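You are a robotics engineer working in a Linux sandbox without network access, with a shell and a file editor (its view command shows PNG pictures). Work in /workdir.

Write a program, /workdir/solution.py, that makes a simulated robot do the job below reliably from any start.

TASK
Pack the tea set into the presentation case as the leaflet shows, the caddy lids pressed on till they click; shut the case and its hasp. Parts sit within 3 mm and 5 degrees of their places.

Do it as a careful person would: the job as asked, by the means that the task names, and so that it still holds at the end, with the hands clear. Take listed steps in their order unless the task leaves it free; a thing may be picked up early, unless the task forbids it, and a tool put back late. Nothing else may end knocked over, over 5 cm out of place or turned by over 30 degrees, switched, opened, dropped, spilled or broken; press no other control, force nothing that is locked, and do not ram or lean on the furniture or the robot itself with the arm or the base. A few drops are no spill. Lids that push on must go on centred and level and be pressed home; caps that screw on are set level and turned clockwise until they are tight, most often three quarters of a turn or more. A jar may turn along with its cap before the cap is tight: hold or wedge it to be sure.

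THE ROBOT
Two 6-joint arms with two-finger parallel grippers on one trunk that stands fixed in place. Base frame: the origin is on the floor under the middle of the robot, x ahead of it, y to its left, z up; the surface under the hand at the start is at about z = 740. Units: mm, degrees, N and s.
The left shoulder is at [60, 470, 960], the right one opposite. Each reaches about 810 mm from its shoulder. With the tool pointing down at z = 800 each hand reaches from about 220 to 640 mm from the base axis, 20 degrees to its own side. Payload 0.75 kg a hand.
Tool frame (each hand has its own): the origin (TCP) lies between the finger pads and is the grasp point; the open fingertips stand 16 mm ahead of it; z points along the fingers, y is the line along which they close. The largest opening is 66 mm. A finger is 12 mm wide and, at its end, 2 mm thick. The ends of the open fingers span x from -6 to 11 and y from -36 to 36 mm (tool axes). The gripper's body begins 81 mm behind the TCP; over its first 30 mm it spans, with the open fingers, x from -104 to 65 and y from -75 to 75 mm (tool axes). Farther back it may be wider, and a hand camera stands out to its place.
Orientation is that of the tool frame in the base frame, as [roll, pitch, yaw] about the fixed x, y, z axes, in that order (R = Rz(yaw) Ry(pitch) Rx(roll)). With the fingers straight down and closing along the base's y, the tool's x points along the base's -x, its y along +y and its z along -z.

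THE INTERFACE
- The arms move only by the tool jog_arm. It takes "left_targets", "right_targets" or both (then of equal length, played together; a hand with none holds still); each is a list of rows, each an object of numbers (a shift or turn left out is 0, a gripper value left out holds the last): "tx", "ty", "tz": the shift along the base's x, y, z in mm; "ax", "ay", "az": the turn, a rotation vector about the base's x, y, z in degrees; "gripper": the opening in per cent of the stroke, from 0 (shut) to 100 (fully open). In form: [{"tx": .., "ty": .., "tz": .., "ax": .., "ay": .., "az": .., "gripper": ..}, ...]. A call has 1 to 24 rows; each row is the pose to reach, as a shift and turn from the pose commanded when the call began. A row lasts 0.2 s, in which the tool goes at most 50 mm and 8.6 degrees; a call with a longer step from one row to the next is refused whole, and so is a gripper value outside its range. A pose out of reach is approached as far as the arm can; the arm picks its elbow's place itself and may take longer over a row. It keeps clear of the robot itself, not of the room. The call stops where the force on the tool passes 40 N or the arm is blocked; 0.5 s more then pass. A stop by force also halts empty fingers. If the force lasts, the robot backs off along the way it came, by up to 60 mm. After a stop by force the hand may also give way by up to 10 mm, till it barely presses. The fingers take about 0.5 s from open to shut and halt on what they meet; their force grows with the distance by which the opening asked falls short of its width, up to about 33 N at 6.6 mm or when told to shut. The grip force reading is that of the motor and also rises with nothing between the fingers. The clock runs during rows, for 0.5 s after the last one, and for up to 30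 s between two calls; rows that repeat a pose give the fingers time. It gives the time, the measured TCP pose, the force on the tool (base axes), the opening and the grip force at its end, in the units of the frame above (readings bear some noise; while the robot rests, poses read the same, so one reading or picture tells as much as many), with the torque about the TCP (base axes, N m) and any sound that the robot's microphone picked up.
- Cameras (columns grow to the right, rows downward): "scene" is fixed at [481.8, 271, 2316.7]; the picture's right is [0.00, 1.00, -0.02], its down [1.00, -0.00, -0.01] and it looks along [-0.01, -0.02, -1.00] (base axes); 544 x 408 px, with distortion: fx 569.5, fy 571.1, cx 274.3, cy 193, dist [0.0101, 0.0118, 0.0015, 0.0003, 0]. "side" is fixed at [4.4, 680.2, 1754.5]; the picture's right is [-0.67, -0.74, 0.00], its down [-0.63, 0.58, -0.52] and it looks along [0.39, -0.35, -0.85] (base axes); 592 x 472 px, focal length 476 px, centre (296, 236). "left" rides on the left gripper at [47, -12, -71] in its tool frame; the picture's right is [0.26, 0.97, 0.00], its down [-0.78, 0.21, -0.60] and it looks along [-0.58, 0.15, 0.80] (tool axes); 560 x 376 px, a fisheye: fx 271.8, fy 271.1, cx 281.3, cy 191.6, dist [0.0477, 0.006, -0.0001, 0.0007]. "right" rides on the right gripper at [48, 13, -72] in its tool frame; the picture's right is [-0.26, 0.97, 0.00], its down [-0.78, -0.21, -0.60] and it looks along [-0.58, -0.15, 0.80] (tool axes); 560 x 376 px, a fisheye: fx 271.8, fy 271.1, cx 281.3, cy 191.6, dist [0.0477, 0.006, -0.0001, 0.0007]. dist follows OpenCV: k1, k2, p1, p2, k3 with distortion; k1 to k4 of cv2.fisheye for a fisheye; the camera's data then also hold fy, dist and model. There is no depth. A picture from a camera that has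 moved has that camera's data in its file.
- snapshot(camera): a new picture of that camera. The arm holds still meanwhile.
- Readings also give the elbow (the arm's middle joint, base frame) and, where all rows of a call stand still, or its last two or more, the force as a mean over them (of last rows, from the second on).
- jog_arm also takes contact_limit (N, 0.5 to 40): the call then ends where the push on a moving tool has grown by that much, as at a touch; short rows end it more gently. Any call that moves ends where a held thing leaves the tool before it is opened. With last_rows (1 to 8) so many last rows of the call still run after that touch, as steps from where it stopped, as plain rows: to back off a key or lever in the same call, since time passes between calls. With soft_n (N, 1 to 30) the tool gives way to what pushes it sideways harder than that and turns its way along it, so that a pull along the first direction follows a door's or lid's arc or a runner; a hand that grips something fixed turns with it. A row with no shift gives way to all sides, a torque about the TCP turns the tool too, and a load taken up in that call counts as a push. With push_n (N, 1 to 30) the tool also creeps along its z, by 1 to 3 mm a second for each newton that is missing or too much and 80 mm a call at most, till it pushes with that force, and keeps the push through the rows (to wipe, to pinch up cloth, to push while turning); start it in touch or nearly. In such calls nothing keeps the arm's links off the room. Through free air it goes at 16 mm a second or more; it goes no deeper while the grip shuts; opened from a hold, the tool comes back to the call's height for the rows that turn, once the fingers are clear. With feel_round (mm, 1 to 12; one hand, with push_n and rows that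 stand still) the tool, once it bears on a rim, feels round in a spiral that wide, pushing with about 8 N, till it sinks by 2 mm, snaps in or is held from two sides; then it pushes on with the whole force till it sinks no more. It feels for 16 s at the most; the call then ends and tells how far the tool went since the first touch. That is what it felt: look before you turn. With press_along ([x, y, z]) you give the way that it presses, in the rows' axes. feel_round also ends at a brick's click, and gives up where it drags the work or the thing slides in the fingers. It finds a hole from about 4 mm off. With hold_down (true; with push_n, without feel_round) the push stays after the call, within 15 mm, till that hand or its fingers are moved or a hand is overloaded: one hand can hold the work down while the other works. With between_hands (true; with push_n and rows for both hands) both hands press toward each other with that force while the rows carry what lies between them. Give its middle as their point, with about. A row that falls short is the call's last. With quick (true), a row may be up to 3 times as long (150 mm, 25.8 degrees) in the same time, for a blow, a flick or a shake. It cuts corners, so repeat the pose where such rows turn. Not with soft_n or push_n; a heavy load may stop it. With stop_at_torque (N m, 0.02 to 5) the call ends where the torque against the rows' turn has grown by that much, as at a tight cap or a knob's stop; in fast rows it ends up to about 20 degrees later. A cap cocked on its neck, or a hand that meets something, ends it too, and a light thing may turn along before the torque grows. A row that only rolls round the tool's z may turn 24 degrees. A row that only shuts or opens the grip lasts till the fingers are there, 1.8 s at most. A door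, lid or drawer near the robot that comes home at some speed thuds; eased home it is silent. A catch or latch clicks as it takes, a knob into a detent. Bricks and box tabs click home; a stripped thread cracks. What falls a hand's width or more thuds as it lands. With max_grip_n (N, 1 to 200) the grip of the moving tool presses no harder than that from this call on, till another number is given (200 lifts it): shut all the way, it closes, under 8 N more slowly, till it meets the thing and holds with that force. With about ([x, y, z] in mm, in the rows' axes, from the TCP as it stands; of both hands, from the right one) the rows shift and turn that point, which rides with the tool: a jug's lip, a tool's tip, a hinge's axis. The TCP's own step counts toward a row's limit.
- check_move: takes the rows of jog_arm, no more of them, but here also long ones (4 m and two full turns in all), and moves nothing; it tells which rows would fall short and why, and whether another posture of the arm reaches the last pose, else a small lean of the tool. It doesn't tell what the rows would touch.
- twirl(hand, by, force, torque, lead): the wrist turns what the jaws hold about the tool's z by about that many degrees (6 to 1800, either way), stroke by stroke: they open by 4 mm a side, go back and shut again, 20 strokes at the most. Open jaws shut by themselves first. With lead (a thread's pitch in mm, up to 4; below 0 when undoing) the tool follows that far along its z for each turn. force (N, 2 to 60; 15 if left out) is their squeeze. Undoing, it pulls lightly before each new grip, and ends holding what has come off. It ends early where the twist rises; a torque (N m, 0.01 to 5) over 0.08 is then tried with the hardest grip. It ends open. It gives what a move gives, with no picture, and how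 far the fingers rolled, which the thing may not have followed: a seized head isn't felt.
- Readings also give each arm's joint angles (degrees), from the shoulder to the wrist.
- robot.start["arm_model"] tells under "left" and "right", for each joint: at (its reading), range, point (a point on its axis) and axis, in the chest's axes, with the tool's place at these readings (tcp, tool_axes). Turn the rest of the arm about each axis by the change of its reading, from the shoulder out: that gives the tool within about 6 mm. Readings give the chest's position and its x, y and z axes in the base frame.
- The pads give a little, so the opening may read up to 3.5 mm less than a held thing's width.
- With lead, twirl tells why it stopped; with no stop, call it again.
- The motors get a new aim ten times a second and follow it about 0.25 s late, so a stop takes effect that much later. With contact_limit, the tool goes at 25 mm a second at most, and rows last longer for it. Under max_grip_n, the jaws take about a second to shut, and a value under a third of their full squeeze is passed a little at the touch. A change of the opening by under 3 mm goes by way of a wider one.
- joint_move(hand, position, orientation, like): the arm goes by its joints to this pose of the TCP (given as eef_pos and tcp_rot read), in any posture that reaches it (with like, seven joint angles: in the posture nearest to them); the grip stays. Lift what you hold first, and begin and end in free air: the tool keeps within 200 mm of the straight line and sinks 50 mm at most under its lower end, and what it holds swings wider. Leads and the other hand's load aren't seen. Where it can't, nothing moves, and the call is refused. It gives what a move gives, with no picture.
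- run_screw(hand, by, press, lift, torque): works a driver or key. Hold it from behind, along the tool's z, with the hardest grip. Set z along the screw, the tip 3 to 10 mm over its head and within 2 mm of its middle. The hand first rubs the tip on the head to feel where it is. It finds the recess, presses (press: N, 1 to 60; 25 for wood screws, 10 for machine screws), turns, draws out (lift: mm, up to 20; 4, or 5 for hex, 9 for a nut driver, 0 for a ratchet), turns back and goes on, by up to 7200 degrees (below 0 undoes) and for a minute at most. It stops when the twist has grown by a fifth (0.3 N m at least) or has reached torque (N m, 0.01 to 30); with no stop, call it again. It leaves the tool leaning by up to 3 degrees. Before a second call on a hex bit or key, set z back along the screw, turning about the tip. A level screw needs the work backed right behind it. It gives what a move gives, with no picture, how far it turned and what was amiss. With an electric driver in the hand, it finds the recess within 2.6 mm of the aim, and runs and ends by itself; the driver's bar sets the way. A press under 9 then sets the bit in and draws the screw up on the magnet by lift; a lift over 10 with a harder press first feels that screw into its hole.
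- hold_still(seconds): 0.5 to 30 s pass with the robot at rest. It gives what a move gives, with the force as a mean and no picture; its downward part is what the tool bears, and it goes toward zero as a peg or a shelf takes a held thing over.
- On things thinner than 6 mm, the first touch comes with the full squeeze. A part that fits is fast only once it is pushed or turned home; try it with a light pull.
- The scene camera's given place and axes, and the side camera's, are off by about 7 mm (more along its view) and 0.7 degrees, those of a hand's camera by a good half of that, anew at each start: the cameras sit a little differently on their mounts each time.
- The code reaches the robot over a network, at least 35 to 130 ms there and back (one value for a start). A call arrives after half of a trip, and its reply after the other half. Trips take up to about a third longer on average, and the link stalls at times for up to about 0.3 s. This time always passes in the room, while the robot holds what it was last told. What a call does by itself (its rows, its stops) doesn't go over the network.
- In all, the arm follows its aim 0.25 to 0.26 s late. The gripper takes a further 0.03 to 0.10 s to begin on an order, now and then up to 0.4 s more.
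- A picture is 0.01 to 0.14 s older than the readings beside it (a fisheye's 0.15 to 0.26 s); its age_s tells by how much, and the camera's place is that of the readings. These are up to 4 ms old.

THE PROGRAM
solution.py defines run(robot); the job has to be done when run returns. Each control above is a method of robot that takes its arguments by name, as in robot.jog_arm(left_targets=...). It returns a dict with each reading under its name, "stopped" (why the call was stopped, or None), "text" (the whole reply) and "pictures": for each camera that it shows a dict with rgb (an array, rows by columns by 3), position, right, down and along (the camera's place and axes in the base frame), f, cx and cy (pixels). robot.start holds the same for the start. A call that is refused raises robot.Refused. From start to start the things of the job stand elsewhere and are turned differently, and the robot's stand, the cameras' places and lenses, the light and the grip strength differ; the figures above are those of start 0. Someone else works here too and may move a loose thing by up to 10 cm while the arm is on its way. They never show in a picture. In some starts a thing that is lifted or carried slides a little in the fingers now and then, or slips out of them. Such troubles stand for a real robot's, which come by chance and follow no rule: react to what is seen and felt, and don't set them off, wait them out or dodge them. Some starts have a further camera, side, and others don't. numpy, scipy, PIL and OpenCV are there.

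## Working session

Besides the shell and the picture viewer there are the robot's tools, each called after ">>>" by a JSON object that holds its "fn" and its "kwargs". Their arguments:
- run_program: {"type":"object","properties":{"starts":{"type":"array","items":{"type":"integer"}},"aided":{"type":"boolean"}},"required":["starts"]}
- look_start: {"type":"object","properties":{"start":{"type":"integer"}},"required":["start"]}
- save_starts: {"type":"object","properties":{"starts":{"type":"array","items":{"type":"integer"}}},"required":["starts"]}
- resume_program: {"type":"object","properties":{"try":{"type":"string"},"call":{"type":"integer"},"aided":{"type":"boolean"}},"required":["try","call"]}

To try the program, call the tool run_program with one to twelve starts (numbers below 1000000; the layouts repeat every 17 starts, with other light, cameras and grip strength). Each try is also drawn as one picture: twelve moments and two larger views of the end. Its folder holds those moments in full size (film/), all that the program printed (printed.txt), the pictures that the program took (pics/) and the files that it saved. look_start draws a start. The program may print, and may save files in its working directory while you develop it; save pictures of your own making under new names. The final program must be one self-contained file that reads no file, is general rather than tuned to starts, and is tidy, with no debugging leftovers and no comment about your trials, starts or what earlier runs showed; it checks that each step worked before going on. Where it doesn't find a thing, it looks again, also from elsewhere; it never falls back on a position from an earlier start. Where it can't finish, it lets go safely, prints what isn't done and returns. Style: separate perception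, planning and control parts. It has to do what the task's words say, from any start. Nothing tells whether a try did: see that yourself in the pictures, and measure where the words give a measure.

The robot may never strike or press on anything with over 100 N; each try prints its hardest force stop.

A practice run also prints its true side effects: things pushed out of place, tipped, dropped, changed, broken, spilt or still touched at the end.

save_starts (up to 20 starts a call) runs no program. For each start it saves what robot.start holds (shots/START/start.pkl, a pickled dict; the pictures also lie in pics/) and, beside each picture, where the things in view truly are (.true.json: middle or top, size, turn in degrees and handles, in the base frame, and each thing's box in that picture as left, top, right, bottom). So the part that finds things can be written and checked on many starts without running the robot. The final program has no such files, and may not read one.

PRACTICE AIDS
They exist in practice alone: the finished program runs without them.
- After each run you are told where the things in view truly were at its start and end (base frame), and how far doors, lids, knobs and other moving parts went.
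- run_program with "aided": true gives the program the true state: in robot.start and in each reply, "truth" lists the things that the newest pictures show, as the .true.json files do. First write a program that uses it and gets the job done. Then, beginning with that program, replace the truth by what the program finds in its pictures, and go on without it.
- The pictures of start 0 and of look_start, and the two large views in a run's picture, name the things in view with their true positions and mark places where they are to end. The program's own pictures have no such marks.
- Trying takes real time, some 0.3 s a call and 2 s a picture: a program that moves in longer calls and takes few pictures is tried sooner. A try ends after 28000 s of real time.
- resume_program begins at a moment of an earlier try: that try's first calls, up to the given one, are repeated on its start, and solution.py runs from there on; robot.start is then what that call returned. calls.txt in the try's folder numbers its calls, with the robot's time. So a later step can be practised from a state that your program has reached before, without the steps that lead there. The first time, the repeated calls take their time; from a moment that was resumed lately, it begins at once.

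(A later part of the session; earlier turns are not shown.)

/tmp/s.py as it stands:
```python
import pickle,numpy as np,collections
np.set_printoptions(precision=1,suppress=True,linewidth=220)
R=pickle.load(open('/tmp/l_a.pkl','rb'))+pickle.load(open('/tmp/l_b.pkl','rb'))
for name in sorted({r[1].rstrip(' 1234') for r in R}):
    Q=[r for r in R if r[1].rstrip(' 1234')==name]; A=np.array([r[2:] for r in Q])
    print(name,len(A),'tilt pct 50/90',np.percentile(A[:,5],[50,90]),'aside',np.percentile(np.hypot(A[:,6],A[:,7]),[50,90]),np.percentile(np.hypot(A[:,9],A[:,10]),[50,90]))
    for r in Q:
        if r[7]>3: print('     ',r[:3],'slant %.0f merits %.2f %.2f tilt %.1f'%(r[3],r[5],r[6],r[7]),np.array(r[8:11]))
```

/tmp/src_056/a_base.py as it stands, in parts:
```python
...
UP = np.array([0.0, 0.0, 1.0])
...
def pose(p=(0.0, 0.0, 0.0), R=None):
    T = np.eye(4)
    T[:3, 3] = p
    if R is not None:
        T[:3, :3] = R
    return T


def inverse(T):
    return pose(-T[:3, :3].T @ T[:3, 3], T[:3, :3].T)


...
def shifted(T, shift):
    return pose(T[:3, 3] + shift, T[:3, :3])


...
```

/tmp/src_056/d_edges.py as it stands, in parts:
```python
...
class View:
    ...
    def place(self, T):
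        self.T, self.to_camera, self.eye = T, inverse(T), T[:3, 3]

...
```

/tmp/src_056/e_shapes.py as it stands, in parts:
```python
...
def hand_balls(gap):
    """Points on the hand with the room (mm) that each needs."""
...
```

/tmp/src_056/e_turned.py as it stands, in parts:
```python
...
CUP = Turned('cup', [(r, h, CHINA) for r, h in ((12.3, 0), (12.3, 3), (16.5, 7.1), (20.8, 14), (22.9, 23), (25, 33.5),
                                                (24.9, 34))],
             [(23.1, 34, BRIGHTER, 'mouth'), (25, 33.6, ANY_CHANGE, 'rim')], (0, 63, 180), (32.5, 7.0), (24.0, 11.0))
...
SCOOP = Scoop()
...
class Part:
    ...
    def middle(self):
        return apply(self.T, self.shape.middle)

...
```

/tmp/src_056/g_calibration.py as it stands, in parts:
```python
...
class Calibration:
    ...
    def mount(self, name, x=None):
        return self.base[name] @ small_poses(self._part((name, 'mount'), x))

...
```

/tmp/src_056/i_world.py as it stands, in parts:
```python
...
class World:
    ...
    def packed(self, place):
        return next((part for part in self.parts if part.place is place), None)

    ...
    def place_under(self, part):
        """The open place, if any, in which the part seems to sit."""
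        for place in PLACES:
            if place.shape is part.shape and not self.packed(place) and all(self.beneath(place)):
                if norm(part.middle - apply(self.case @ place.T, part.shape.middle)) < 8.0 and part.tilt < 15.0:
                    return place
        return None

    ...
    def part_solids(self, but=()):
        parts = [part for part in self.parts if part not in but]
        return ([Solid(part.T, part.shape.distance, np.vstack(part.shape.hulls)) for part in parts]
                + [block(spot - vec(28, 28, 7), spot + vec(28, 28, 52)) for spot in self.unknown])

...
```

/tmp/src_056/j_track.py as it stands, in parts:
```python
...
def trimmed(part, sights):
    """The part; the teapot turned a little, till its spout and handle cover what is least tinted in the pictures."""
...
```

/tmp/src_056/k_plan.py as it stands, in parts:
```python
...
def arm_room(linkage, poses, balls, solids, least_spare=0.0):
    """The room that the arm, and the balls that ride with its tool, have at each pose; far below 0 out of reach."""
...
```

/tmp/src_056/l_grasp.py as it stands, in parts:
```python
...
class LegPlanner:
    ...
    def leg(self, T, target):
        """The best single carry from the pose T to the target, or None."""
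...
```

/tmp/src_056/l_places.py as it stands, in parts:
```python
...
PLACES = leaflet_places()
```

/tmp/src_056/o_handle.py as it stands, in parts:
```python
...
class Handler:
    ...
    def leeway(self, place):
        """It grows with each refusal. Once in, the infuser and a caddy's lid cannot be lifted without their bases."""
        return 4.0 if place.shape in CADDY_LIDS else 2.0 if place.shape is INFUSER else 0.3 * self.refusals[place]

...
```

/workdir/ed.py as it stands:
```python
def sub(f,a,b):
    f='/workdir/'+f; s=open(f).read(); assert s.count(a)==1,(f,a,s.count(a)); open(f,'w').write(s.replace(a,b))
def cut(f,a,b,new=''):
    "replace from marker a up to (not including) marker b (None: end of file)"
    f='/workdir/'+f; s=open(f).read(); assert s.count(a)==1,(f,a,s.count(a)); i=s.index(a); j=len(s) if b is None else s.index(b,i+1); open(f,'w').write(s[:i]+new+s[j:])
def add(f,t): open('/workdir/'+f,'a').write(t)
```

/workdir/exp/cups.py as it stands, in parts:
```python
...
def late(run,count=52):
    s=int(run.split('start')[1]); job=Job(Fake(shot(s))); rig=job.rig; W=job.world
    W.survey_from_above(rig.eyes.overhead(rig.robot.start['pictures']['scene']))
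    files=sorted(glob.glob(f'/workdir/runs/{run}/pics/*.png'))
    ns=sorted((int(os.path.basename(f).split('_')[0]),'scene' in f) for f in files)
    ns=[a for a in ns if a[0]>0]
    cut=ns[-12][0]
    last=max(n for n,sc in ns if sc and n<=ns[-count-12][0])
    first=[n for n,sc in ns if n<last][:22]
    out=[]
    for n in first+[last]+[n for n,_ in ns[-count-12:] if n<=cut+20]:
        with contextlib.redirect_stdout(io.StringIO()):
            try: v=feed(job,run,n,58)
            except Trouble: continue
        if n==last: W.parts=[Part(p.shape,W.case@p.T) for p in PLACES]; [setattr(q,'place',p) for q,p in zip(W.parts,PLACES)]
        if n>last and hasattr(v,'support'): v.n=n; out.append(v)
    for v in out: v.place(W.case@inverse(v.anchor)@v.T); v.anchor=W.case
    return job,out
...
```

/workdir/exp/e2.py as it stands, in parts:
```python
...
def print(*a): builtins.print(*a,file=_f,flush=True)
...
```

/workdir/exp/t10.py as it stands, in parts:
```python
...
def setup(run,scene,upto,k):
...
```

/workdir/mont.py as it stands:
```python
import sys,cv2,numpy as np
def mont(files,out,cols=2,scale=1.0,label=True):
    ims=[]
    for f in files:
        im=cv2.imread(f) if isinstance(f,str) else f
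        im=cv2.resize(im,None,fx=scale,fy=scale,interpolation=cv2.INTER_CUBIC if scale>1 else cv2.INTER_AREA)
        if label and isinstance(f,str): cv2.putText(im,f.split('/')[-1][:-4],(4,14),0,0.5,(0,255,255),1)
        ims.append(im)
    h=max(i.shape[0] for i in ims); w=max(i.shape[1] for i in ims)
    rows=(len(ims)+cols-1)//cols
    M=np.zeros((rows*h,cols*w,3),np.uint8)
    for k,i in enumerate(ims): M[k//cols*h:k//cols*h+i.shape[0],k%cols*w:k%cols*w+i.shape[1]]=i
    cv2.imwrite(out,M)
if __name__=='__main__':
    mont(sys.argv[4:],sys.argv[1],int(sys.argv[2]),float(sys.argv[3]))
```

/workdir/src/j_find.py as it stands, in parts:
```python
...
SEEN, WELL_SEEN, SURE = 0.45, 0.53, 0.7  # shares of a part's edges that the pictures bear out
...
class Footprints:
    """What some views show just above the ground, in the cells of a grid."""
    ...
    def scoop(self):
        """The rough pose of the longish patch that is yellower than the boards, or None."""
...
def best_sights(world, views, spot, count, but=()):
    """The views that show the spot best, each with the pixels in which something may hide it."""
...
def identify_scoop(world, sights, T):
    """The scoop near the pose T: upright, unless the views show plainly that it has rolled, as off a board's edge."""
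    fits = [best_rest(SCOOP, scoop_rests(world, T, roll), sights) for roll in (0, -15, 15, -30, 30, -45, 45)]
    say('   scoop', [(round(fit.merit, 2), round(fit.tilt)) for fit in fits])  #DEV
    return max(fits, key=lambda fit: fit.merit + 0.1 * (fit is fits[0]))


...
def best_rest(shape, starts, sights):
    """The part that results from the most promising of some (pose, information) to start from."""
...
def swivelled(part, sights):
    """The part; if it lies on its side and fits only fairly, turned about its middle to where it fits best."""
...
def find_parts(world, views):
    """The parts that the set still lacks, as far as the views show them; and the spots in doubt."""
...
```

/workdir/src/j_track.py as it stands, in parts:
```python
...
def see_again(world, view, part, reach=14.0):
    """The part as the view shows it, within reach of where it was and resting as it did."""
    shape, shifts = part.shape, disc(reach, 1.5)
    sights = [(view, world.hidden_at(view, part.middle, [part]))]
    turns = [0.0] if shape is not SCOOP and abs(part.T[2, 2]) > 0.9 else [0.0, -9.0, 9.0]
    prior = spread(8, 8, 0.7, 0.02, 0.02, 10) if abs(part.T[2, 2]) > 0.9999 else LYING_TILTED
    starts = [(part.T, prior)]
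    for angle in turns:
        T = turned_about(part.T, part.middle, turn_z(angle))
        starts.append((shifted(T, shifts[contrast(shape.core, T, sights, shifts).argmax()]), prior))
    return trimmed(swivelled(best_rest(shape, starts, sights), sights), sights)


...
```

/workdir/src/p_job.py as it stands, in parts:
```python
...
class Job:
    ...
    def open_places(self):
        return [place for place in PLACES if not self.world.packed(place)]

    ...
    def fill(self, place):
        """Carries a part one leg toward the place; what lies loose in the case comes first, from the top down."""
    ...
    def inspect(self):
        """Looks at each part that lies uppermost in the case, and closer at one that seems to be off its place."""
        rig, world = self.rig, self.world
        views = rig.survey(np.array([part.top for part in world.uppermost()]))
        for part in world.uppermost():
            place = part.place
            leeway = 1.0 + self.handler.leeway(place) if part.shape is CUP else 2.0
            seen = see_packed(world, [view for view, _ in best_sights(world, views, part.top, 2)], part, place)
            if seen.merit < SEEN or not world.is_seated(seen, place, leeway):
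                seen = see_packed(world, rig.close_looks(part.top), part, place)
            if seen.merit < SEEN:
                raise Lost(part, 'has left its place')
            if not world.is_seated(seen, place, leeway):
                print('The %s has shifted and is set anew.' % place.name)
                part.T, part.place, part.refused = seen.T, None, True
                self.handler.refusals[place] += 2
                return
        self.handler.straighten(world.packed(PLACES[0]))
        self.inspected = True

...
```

View /workdir/v/a.png

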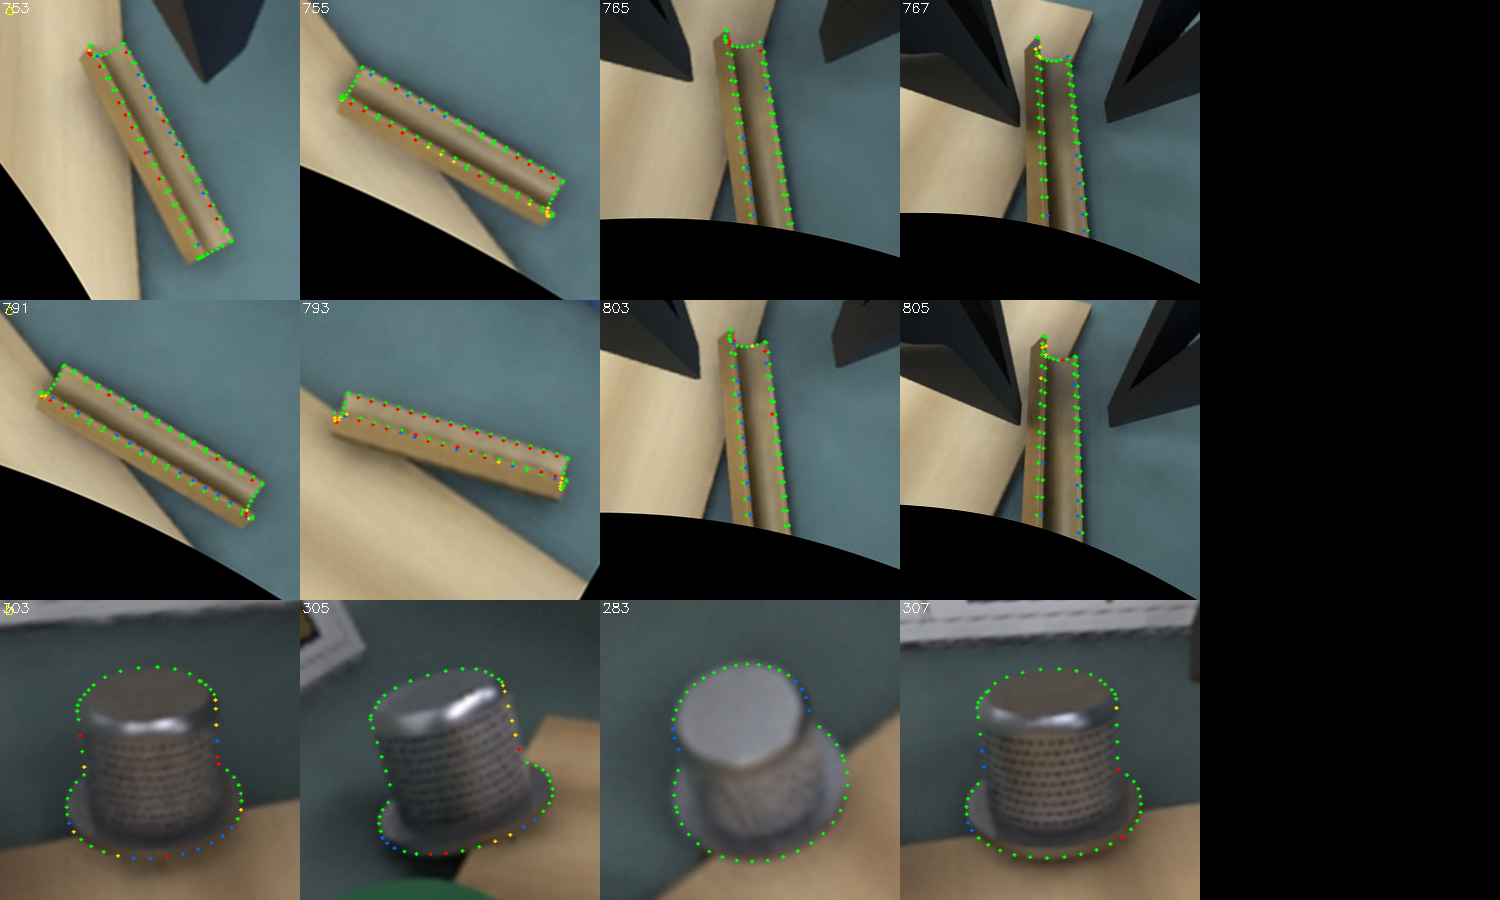

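```bash
cd /workdir && cat > /tmp/e.py <<'E'
import ed
def sub(f,a,b): ed.sub('src/%s.py'%f,a,b)
sub('j_track','''    return trimmed(swivelled(best_rest(shape, starts, sights), sights), sights)
''','''    seen = best_rest(shape, starts, sights)
    if shape is SCOOP and seen.merit < SURE:
        anew = identify_scoop(world, sights, pose(seen.middle, seen.T[:3, :3]))
        return anew if anew.merit > seen.merit + 0.1 else seen
    return trimmed(swivelled(seen, sights), sights)
''')
E
PYTHONPATH=/workdir python3 /tmp/e.py; cat fpall; cat > exp/t11.py <<'E'
from t10 import *
for s in map(int,sys.argv[1:]):
    run=glob.glob('runs/05[58]_start%d'%s)[0][5:]
    ns=sorted((int(os.path.basename(f).split('_')[0]),'scene' in f) for f in glob.glob(f'/workdir/runs/{run}/pics/*.png')); ns=[a for a in ns if a[0]>0]
    job,views=setup(run,ns[0][0],ns[17][0],0); W=job.world
    F=Footprints(W,views,W.middle[:2]+(-230,-600),W.middle[:2]+(375,580)); T=F.scoop()
    sol.say=lambda *a:print(s,[(float(m),t) for m,t in a[1]])
    if T is not None: identify_scoop(W,best_sights(W,views,T[:3,3],3),T)
E
(./py exp/t11.py 145 146 147 149 150 151 152 153 154 155 156 140 141 142 143 144 > /tmp/a.txt 2>&1 &) ; sed -i 's/if n<=cut+20/if n<=cut+200/' exp/cups.py; ./py exp/cups.py 058_start151 | awk '/^cup/{p=($2==2)} p'; ./py exp/cups.py 058_start145 | awk '/^cup/{p=($2==4)} p'; sleep 25; cat /tmp/a.txt
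```

```text
./py exp/fp.py 0 1 2 3 4 5 6 7 8 > v/o1.txt 2>&1 & ./py exp/fp.py 9 10 11 12 13 14 15 16 > v/o2.txt 2>&1; wait; cat v/o1.txt v/o2.txt
cup 2
   622 l slant 35 az   30 dist 235 merit 0.73 [1.4 1.7 0.1] tilt 1.1 [90. 96.] []
   669 l slant 54 az  -46 dist 224 merit 0.60 [1.5 0.1 0. ] tilt 1.6 [89. 93.] []
   692 l slant 38 az  -59 dist 196 merit 0.74 [0.7 0.6 0.2] tilt 0.6 [47. 56.] []
   743 l slant 43 az -118 dist 106 merit 0.74 [0.6 1.5 0. ] tilt 0.6 [50. 79.] ['right board']
   745 l slant 49 az -118 dist  99 merit 0.72 [0.5 1.4 0.5] tilt 0.8 [43. 75.] []
   750 l slant 35 az -124 dist 139 merit 0.80 [-2.1  1.5  1.1] tilt 0.9 [69. 93.] ['right board']
   752 l slant 26 az -148 dist 291 merit 0.68 [-1.3  3.2  0.1] tilt 1.2 [115. 121.] []
   754 l slant 17 az  -77 dist 273 merit 0.69 [-1.1  2.7  0.6] tilt 2.8 [84. 90.] []
   759 l slant 23 az  126 dist 206 merit 0.78 [-1.7  3.4 -0.5] tilt 0.3 [69. 71.] []
   761 l slant 40 az -147 dist 203 merit 0.71 [-2.   3.   0.2] tilt 0.7 [68. 77.] []
   778 l slant 36 az -163 dist 323 merit 0.72 [-2.4  3.5  0.5] tilt 0.2 [67. 73.] []
cup 4
   627 r slant 23 az  -57 dist 106 merit 0.63 [1.4 3.6 6.6] tilt 0.7 [50. 65.] []
   633 r slant 17 az  -58 dist 145 merit 0.86 [2.9 1.2 0.5] tilt 1.1 [46. 54.] []
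   635 r slant 19 az  178 dist 205 merit 0.76 [1.5 1.7 0.5] tilt 1.5 [59. 61.] []
   638 r slant 39 az  -55 dist 201 merit 0.74 [ 3.1  0.7 -0. ] tilt 1.0 [70. 74.] []
   664 r slant 28 az -116 dist 289 merit 0.77 [2.5 0.8 0.2] tilt 0.6 [103. 105.] []
   666 r slant  6 az  -59 dist 263 merit 0.71 [3.3 1.6 0.1] tilt 1.9 [68. 71.] []
   668 r slant 19 az   18 dist 273 merit 0.75 [3.4 2.2 0.5] tilt 2.3 [100. 107.] []
   672 r slant 19 az  178 dist 201 merit 0.76 [2.  1.9 0.2] tilt 0.2 [56. 57.] []
   674 r slant 38 az -116 dist 200 merit 0.68 [ 1.9  1.  -0.1] tilt 0.5 [66. 69.] []
   689 l slant 39 az -152 dist 308 merit 0.67 [1.5 0.6 0.6] tilt 0.2 [65. 67.] []
   704 r slant 24 az   16 dist 206 merit 0.73 [2.9 1.6 0.1] tilt 0.6 [91. 95.] []
   706 r slant 26 az  -50 dist 211 merit 0.75 [ 3.   1.9 -0.1] tilt 0.3 [104. 112.] []
145 [(0.76, 0), (0.64, 10), (0.69, 20), (0.41, 32), (0.67, 28), (0.4, 46), (0.58, 45)]
146 [(0.59, 0), (0.47, 20), (0.51, 4), (0.51, 28), (0.53, 25), (0.49, 51), (0.48, 43)]
147 [(0.96, 0), (0.96, 0), (0.96, 0), (0.63, 20), (0.49, 26), (0.51, 50), (0.46, 46)]
149 [(0.81, 0), (0.8, 1), (0.77, 3), (0.59, 15), (0.62, 34), (0.45, 33), (0.41, 36)]
150 [(0.97, 0), (0.93, 5), (0.94, 5), (0.67, 21), (0.75, 19), (0.46, 47), (0.51, 43)]
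151 [(0.87, 5), (0.89, 6), (0.81, 5), (0.41, 31), (0.28, 34), (0.27, 39), (0.23, 44)]
152 [(0.81, 0), (0.75, 4), (0.81, 1), (0.55, 37), (0.7, 30), (0.58, 39), (0.55, 39)]
153 [(0.94, 0), (0.91, 5), (0.9, 9), (0.89, 8), (0.86, 16), (0.61, 41), (0.6, 46)]
Traceback (most recent call last):
  File "/workdir/exp/t11.py", line 5, in <module>
    job,views=setup(run,ns[0][0],ns[17][0],0); W=job.world
              ~~~~~^^^^^^^^^^^^^^^^^^^^^^^^^^
  File "/workdir/exp/t10.py", line 14, in setup
    for v in out: rig.eyes.relocate(v)
                  ~~~~~~~~~~~~~~~~~^^^
  File "/workdir/src/j_eyes.py", line 139, in relocate
    self.calibration.forget_slack(view.side, 0.0)
                                  ^^^^^^^^^
AttributeError: 'View' object has no attribute 'side'
```

```bash
cd /workdir && P=runs/058_start151/pics; ./py mont.py v/a.png 3 1.0 $P/743_left.png $P/745_left.png $P/750_left.png; cat > exp/t12.py <<'E'
from cups import *
for s in sys.argv[1:]:
    job,views=late(glob.glob('runs/05[58]_start%s'%s)[0][5:],22); W=job.world; C=job.rig.calibration; sc=W.packed(PLACES[-1])
    for v in views:
        tool=v.T@inverse(C.mount(v.side)); T=inverse(W.case)@tool
        if abs(T[1,3]+75)<8 and abs(T[0,3])<40 and T[2,3]<85:
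            down=shifted(tool,-UP*(PLACES[-1].entry+8)); sol_=W.part_solids([sc]); lk=C.linkages[v.side]
            print(s,v.n,v.side,'tcp',T[:3,3],'axis',np.degrees(T[:2,2]),'room',[round(float(arm_room(lk,down[None],hand_balls(g),sol_)[0]),1) for g in (23,28,31)],v.astray)
E
./py exp/t12.py 151 145 146 149 150 & ./py exp/t12.py 152 153 154 155 136; wait
```

```text
151 745 left tcp [-10.8 -77.4  72.7] axis [9.2 0.2] room [2.7, 2.6, 1.6] []
145 656 right tcp [  4.1 -76.6  71.6] axis [0.4 0.2] room [5.4, 4.7, 4.5] []
146 683 left tcp [  1.5 -78.1  75.6] axis [-0.9 -0. ] room [9.6, 8.7, 7.9] ['right board']
149 685 left tcp [  1.9 -78.3  74.1] axis [-1.4  1. ] room [8.7, 7.7, 7.3] ['right board']
150 607 right tcp [  1.7 -80.7  72.3] axis [1. 1.] room [10.2, 8.8, 8.0] ['left board']
152 607 right tcp [ -4.3 -78.8  72.8] axis [ 0.2 -0.3] room [6.9, 5.9, 5.5] ['left board']
153 929 left tcp [ -2.5 -78.1  84.1] axis [9.2 0. ] room [10.3, 8.5, 7.6] ['right board']
153 931 left tcp [  0.2 -76.9  70. ] axis [ 8.9 -0.3] room [3.3, 1.6, 0.7] []
154 725 left tcp [  2.1 -80.1  76.1] axis [-0.9  0.1] room [10.8, 9.8, 9.1] []
155 755 left tcp [  0.6 -79.6  68.8] axis [-0.2 -0.9] room [6.1, 4.2, 3.3] ['right board']
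136 707 left tcp [  8.9 -76.1  73.8] axis [10.5 -0.9] room [6.1, 4.1, 2.9] []
```

View /workdir/v/a.png

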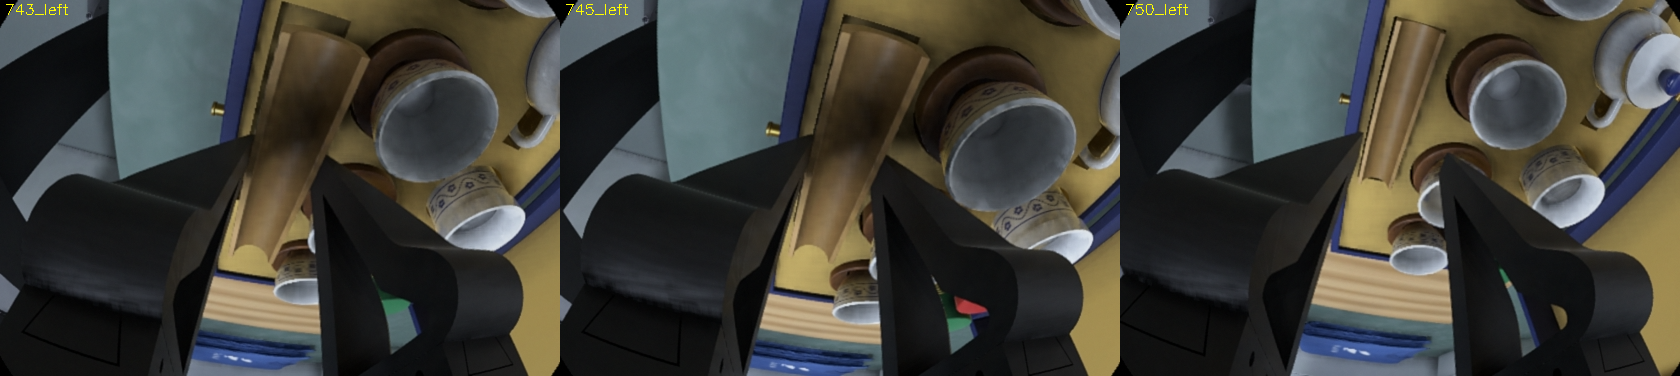

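```bash
cd /workdir && cat > /tmp/e.py <<'E'
import ed
def sub(f,a,b): ed.sub('src/%s.py'%f,a,b)
sub('p_job','''            leeway = 1.0 + self.handler.leeway(place) if part.shape is CUP else 2.0
''','''            leeway = max(1.0 + self.handler.leeway(place), 0.0 if part.shape is CUP else 2.0)
''')
E
PYTHONPATH=/workdir python3 /tmp/e.py; grep -n "\.profile\|\.skins\|radius_at\|\.rings" src/*.py | grep -v "^src/e_turned"; cat > exp/t13.py <<'E'
from cups import *
sol.dev_view=lambda *a:None
for s,sv,cl in ((151,(752,754),(759,761)),(145,(664,666,668),(672,674))):
    job,views=late('058_start%d'%s,30); W=job.world; V={v.n:v for v in views}
    job.rig.survey=lambda p:[V[n] for n in V if sv[0]<=n<cl[0]]; job.rig.close_looks=lambda *a:[V[n] for n in cl]; job.handler.straighten=lambda t:None
    try: job.inspect()
    except Lost as e: print('lost',e)
    print(s,job.inspected,[p.name for p in job.open_places()])
    job.handler.carry=lambda part,leg:print('carry',part.shape.name,leg.risk,leg.arm.side,leg.target.place and leg.target.place.name)
    for p in job.open_places(): job.fill(p)
    cup=[p for p in W.parts if p.shape is CUP and (not p.place or p.place.name=='cup 4')][0]; W.parts.remove(cup)
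    f,d=find_parts(W,[V[n] for n in V if n>cl[1]]); print([(p.shape.name,p.merit,W.place_under(p) and W.place_under(p).name) for p in f],len(d))
E
./py exp/t13.py & ./final; wait
```

```text
src/j_track.py:72:    points = apply(part.T, Edges.circle(UP * (shape.height - 3.0), 0.5 * shape.profile[-1, 0], ANY_CHANGE, 12).point)
src/j_track.py:73:    shares = [view.holds(view.project(points), shape.skins[-1]).mean() for view in views if view.shows(points).all()]
src/l_grasp.py:297:    neck = Part(TEAPOT_NECK, rig.world.case @ teapot.place.T @ pose(UP * TEAPOT.profile[-2, 1]))
3739 solution.py
undefined self top
unused arg eye outline
unused local weights __init__
unused local weights __init__
unused local weights explain
unused local weights explain
longest 120 over 120: 0 over 130: 0
The cup 2 has shifted and is set anew.
151 False ['cup 2']
carry cup 0.1628381077954722 left cup 2
[('cup', np.float64(0.6477318464984007), 'cup 2')] 7
145 True []
[('cup', np.float64(0.784654655600981), 'cup 4')] 0
```

```bash
cd /workdir && cp solution.py /tmp/solution_059.py && wc -l solution.py && python3 -m py_compile solution.py && echo ok; ps aux --sort=-%cpu | head -5
```

```text
3739 solution.py
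ok
USER       PID %CPU %MEM    VSZ   RSS TTY      STAT START   TIME COMMAND
root      4152  0.6  0.0      0     0 ?        I    15:14   1:23 [kdamond.0]
root         1  0.5  0.3  66592 13924 ?        S<Ll 12:29   2:15 /process_api --firecracker-init --addr 0.0.0.0:2024 --max-ws-buffer-size 32768 --block-local-connections --log-vsock-port 5002 --control-vsock-port 5001 --listen-vsock-port 2024 --tcp-readiness-only --auth-required
root      6212  0.0  0.0      0     0 ?        I    17:20   0:01 [kworker/0:0-virtio_vsock]
```

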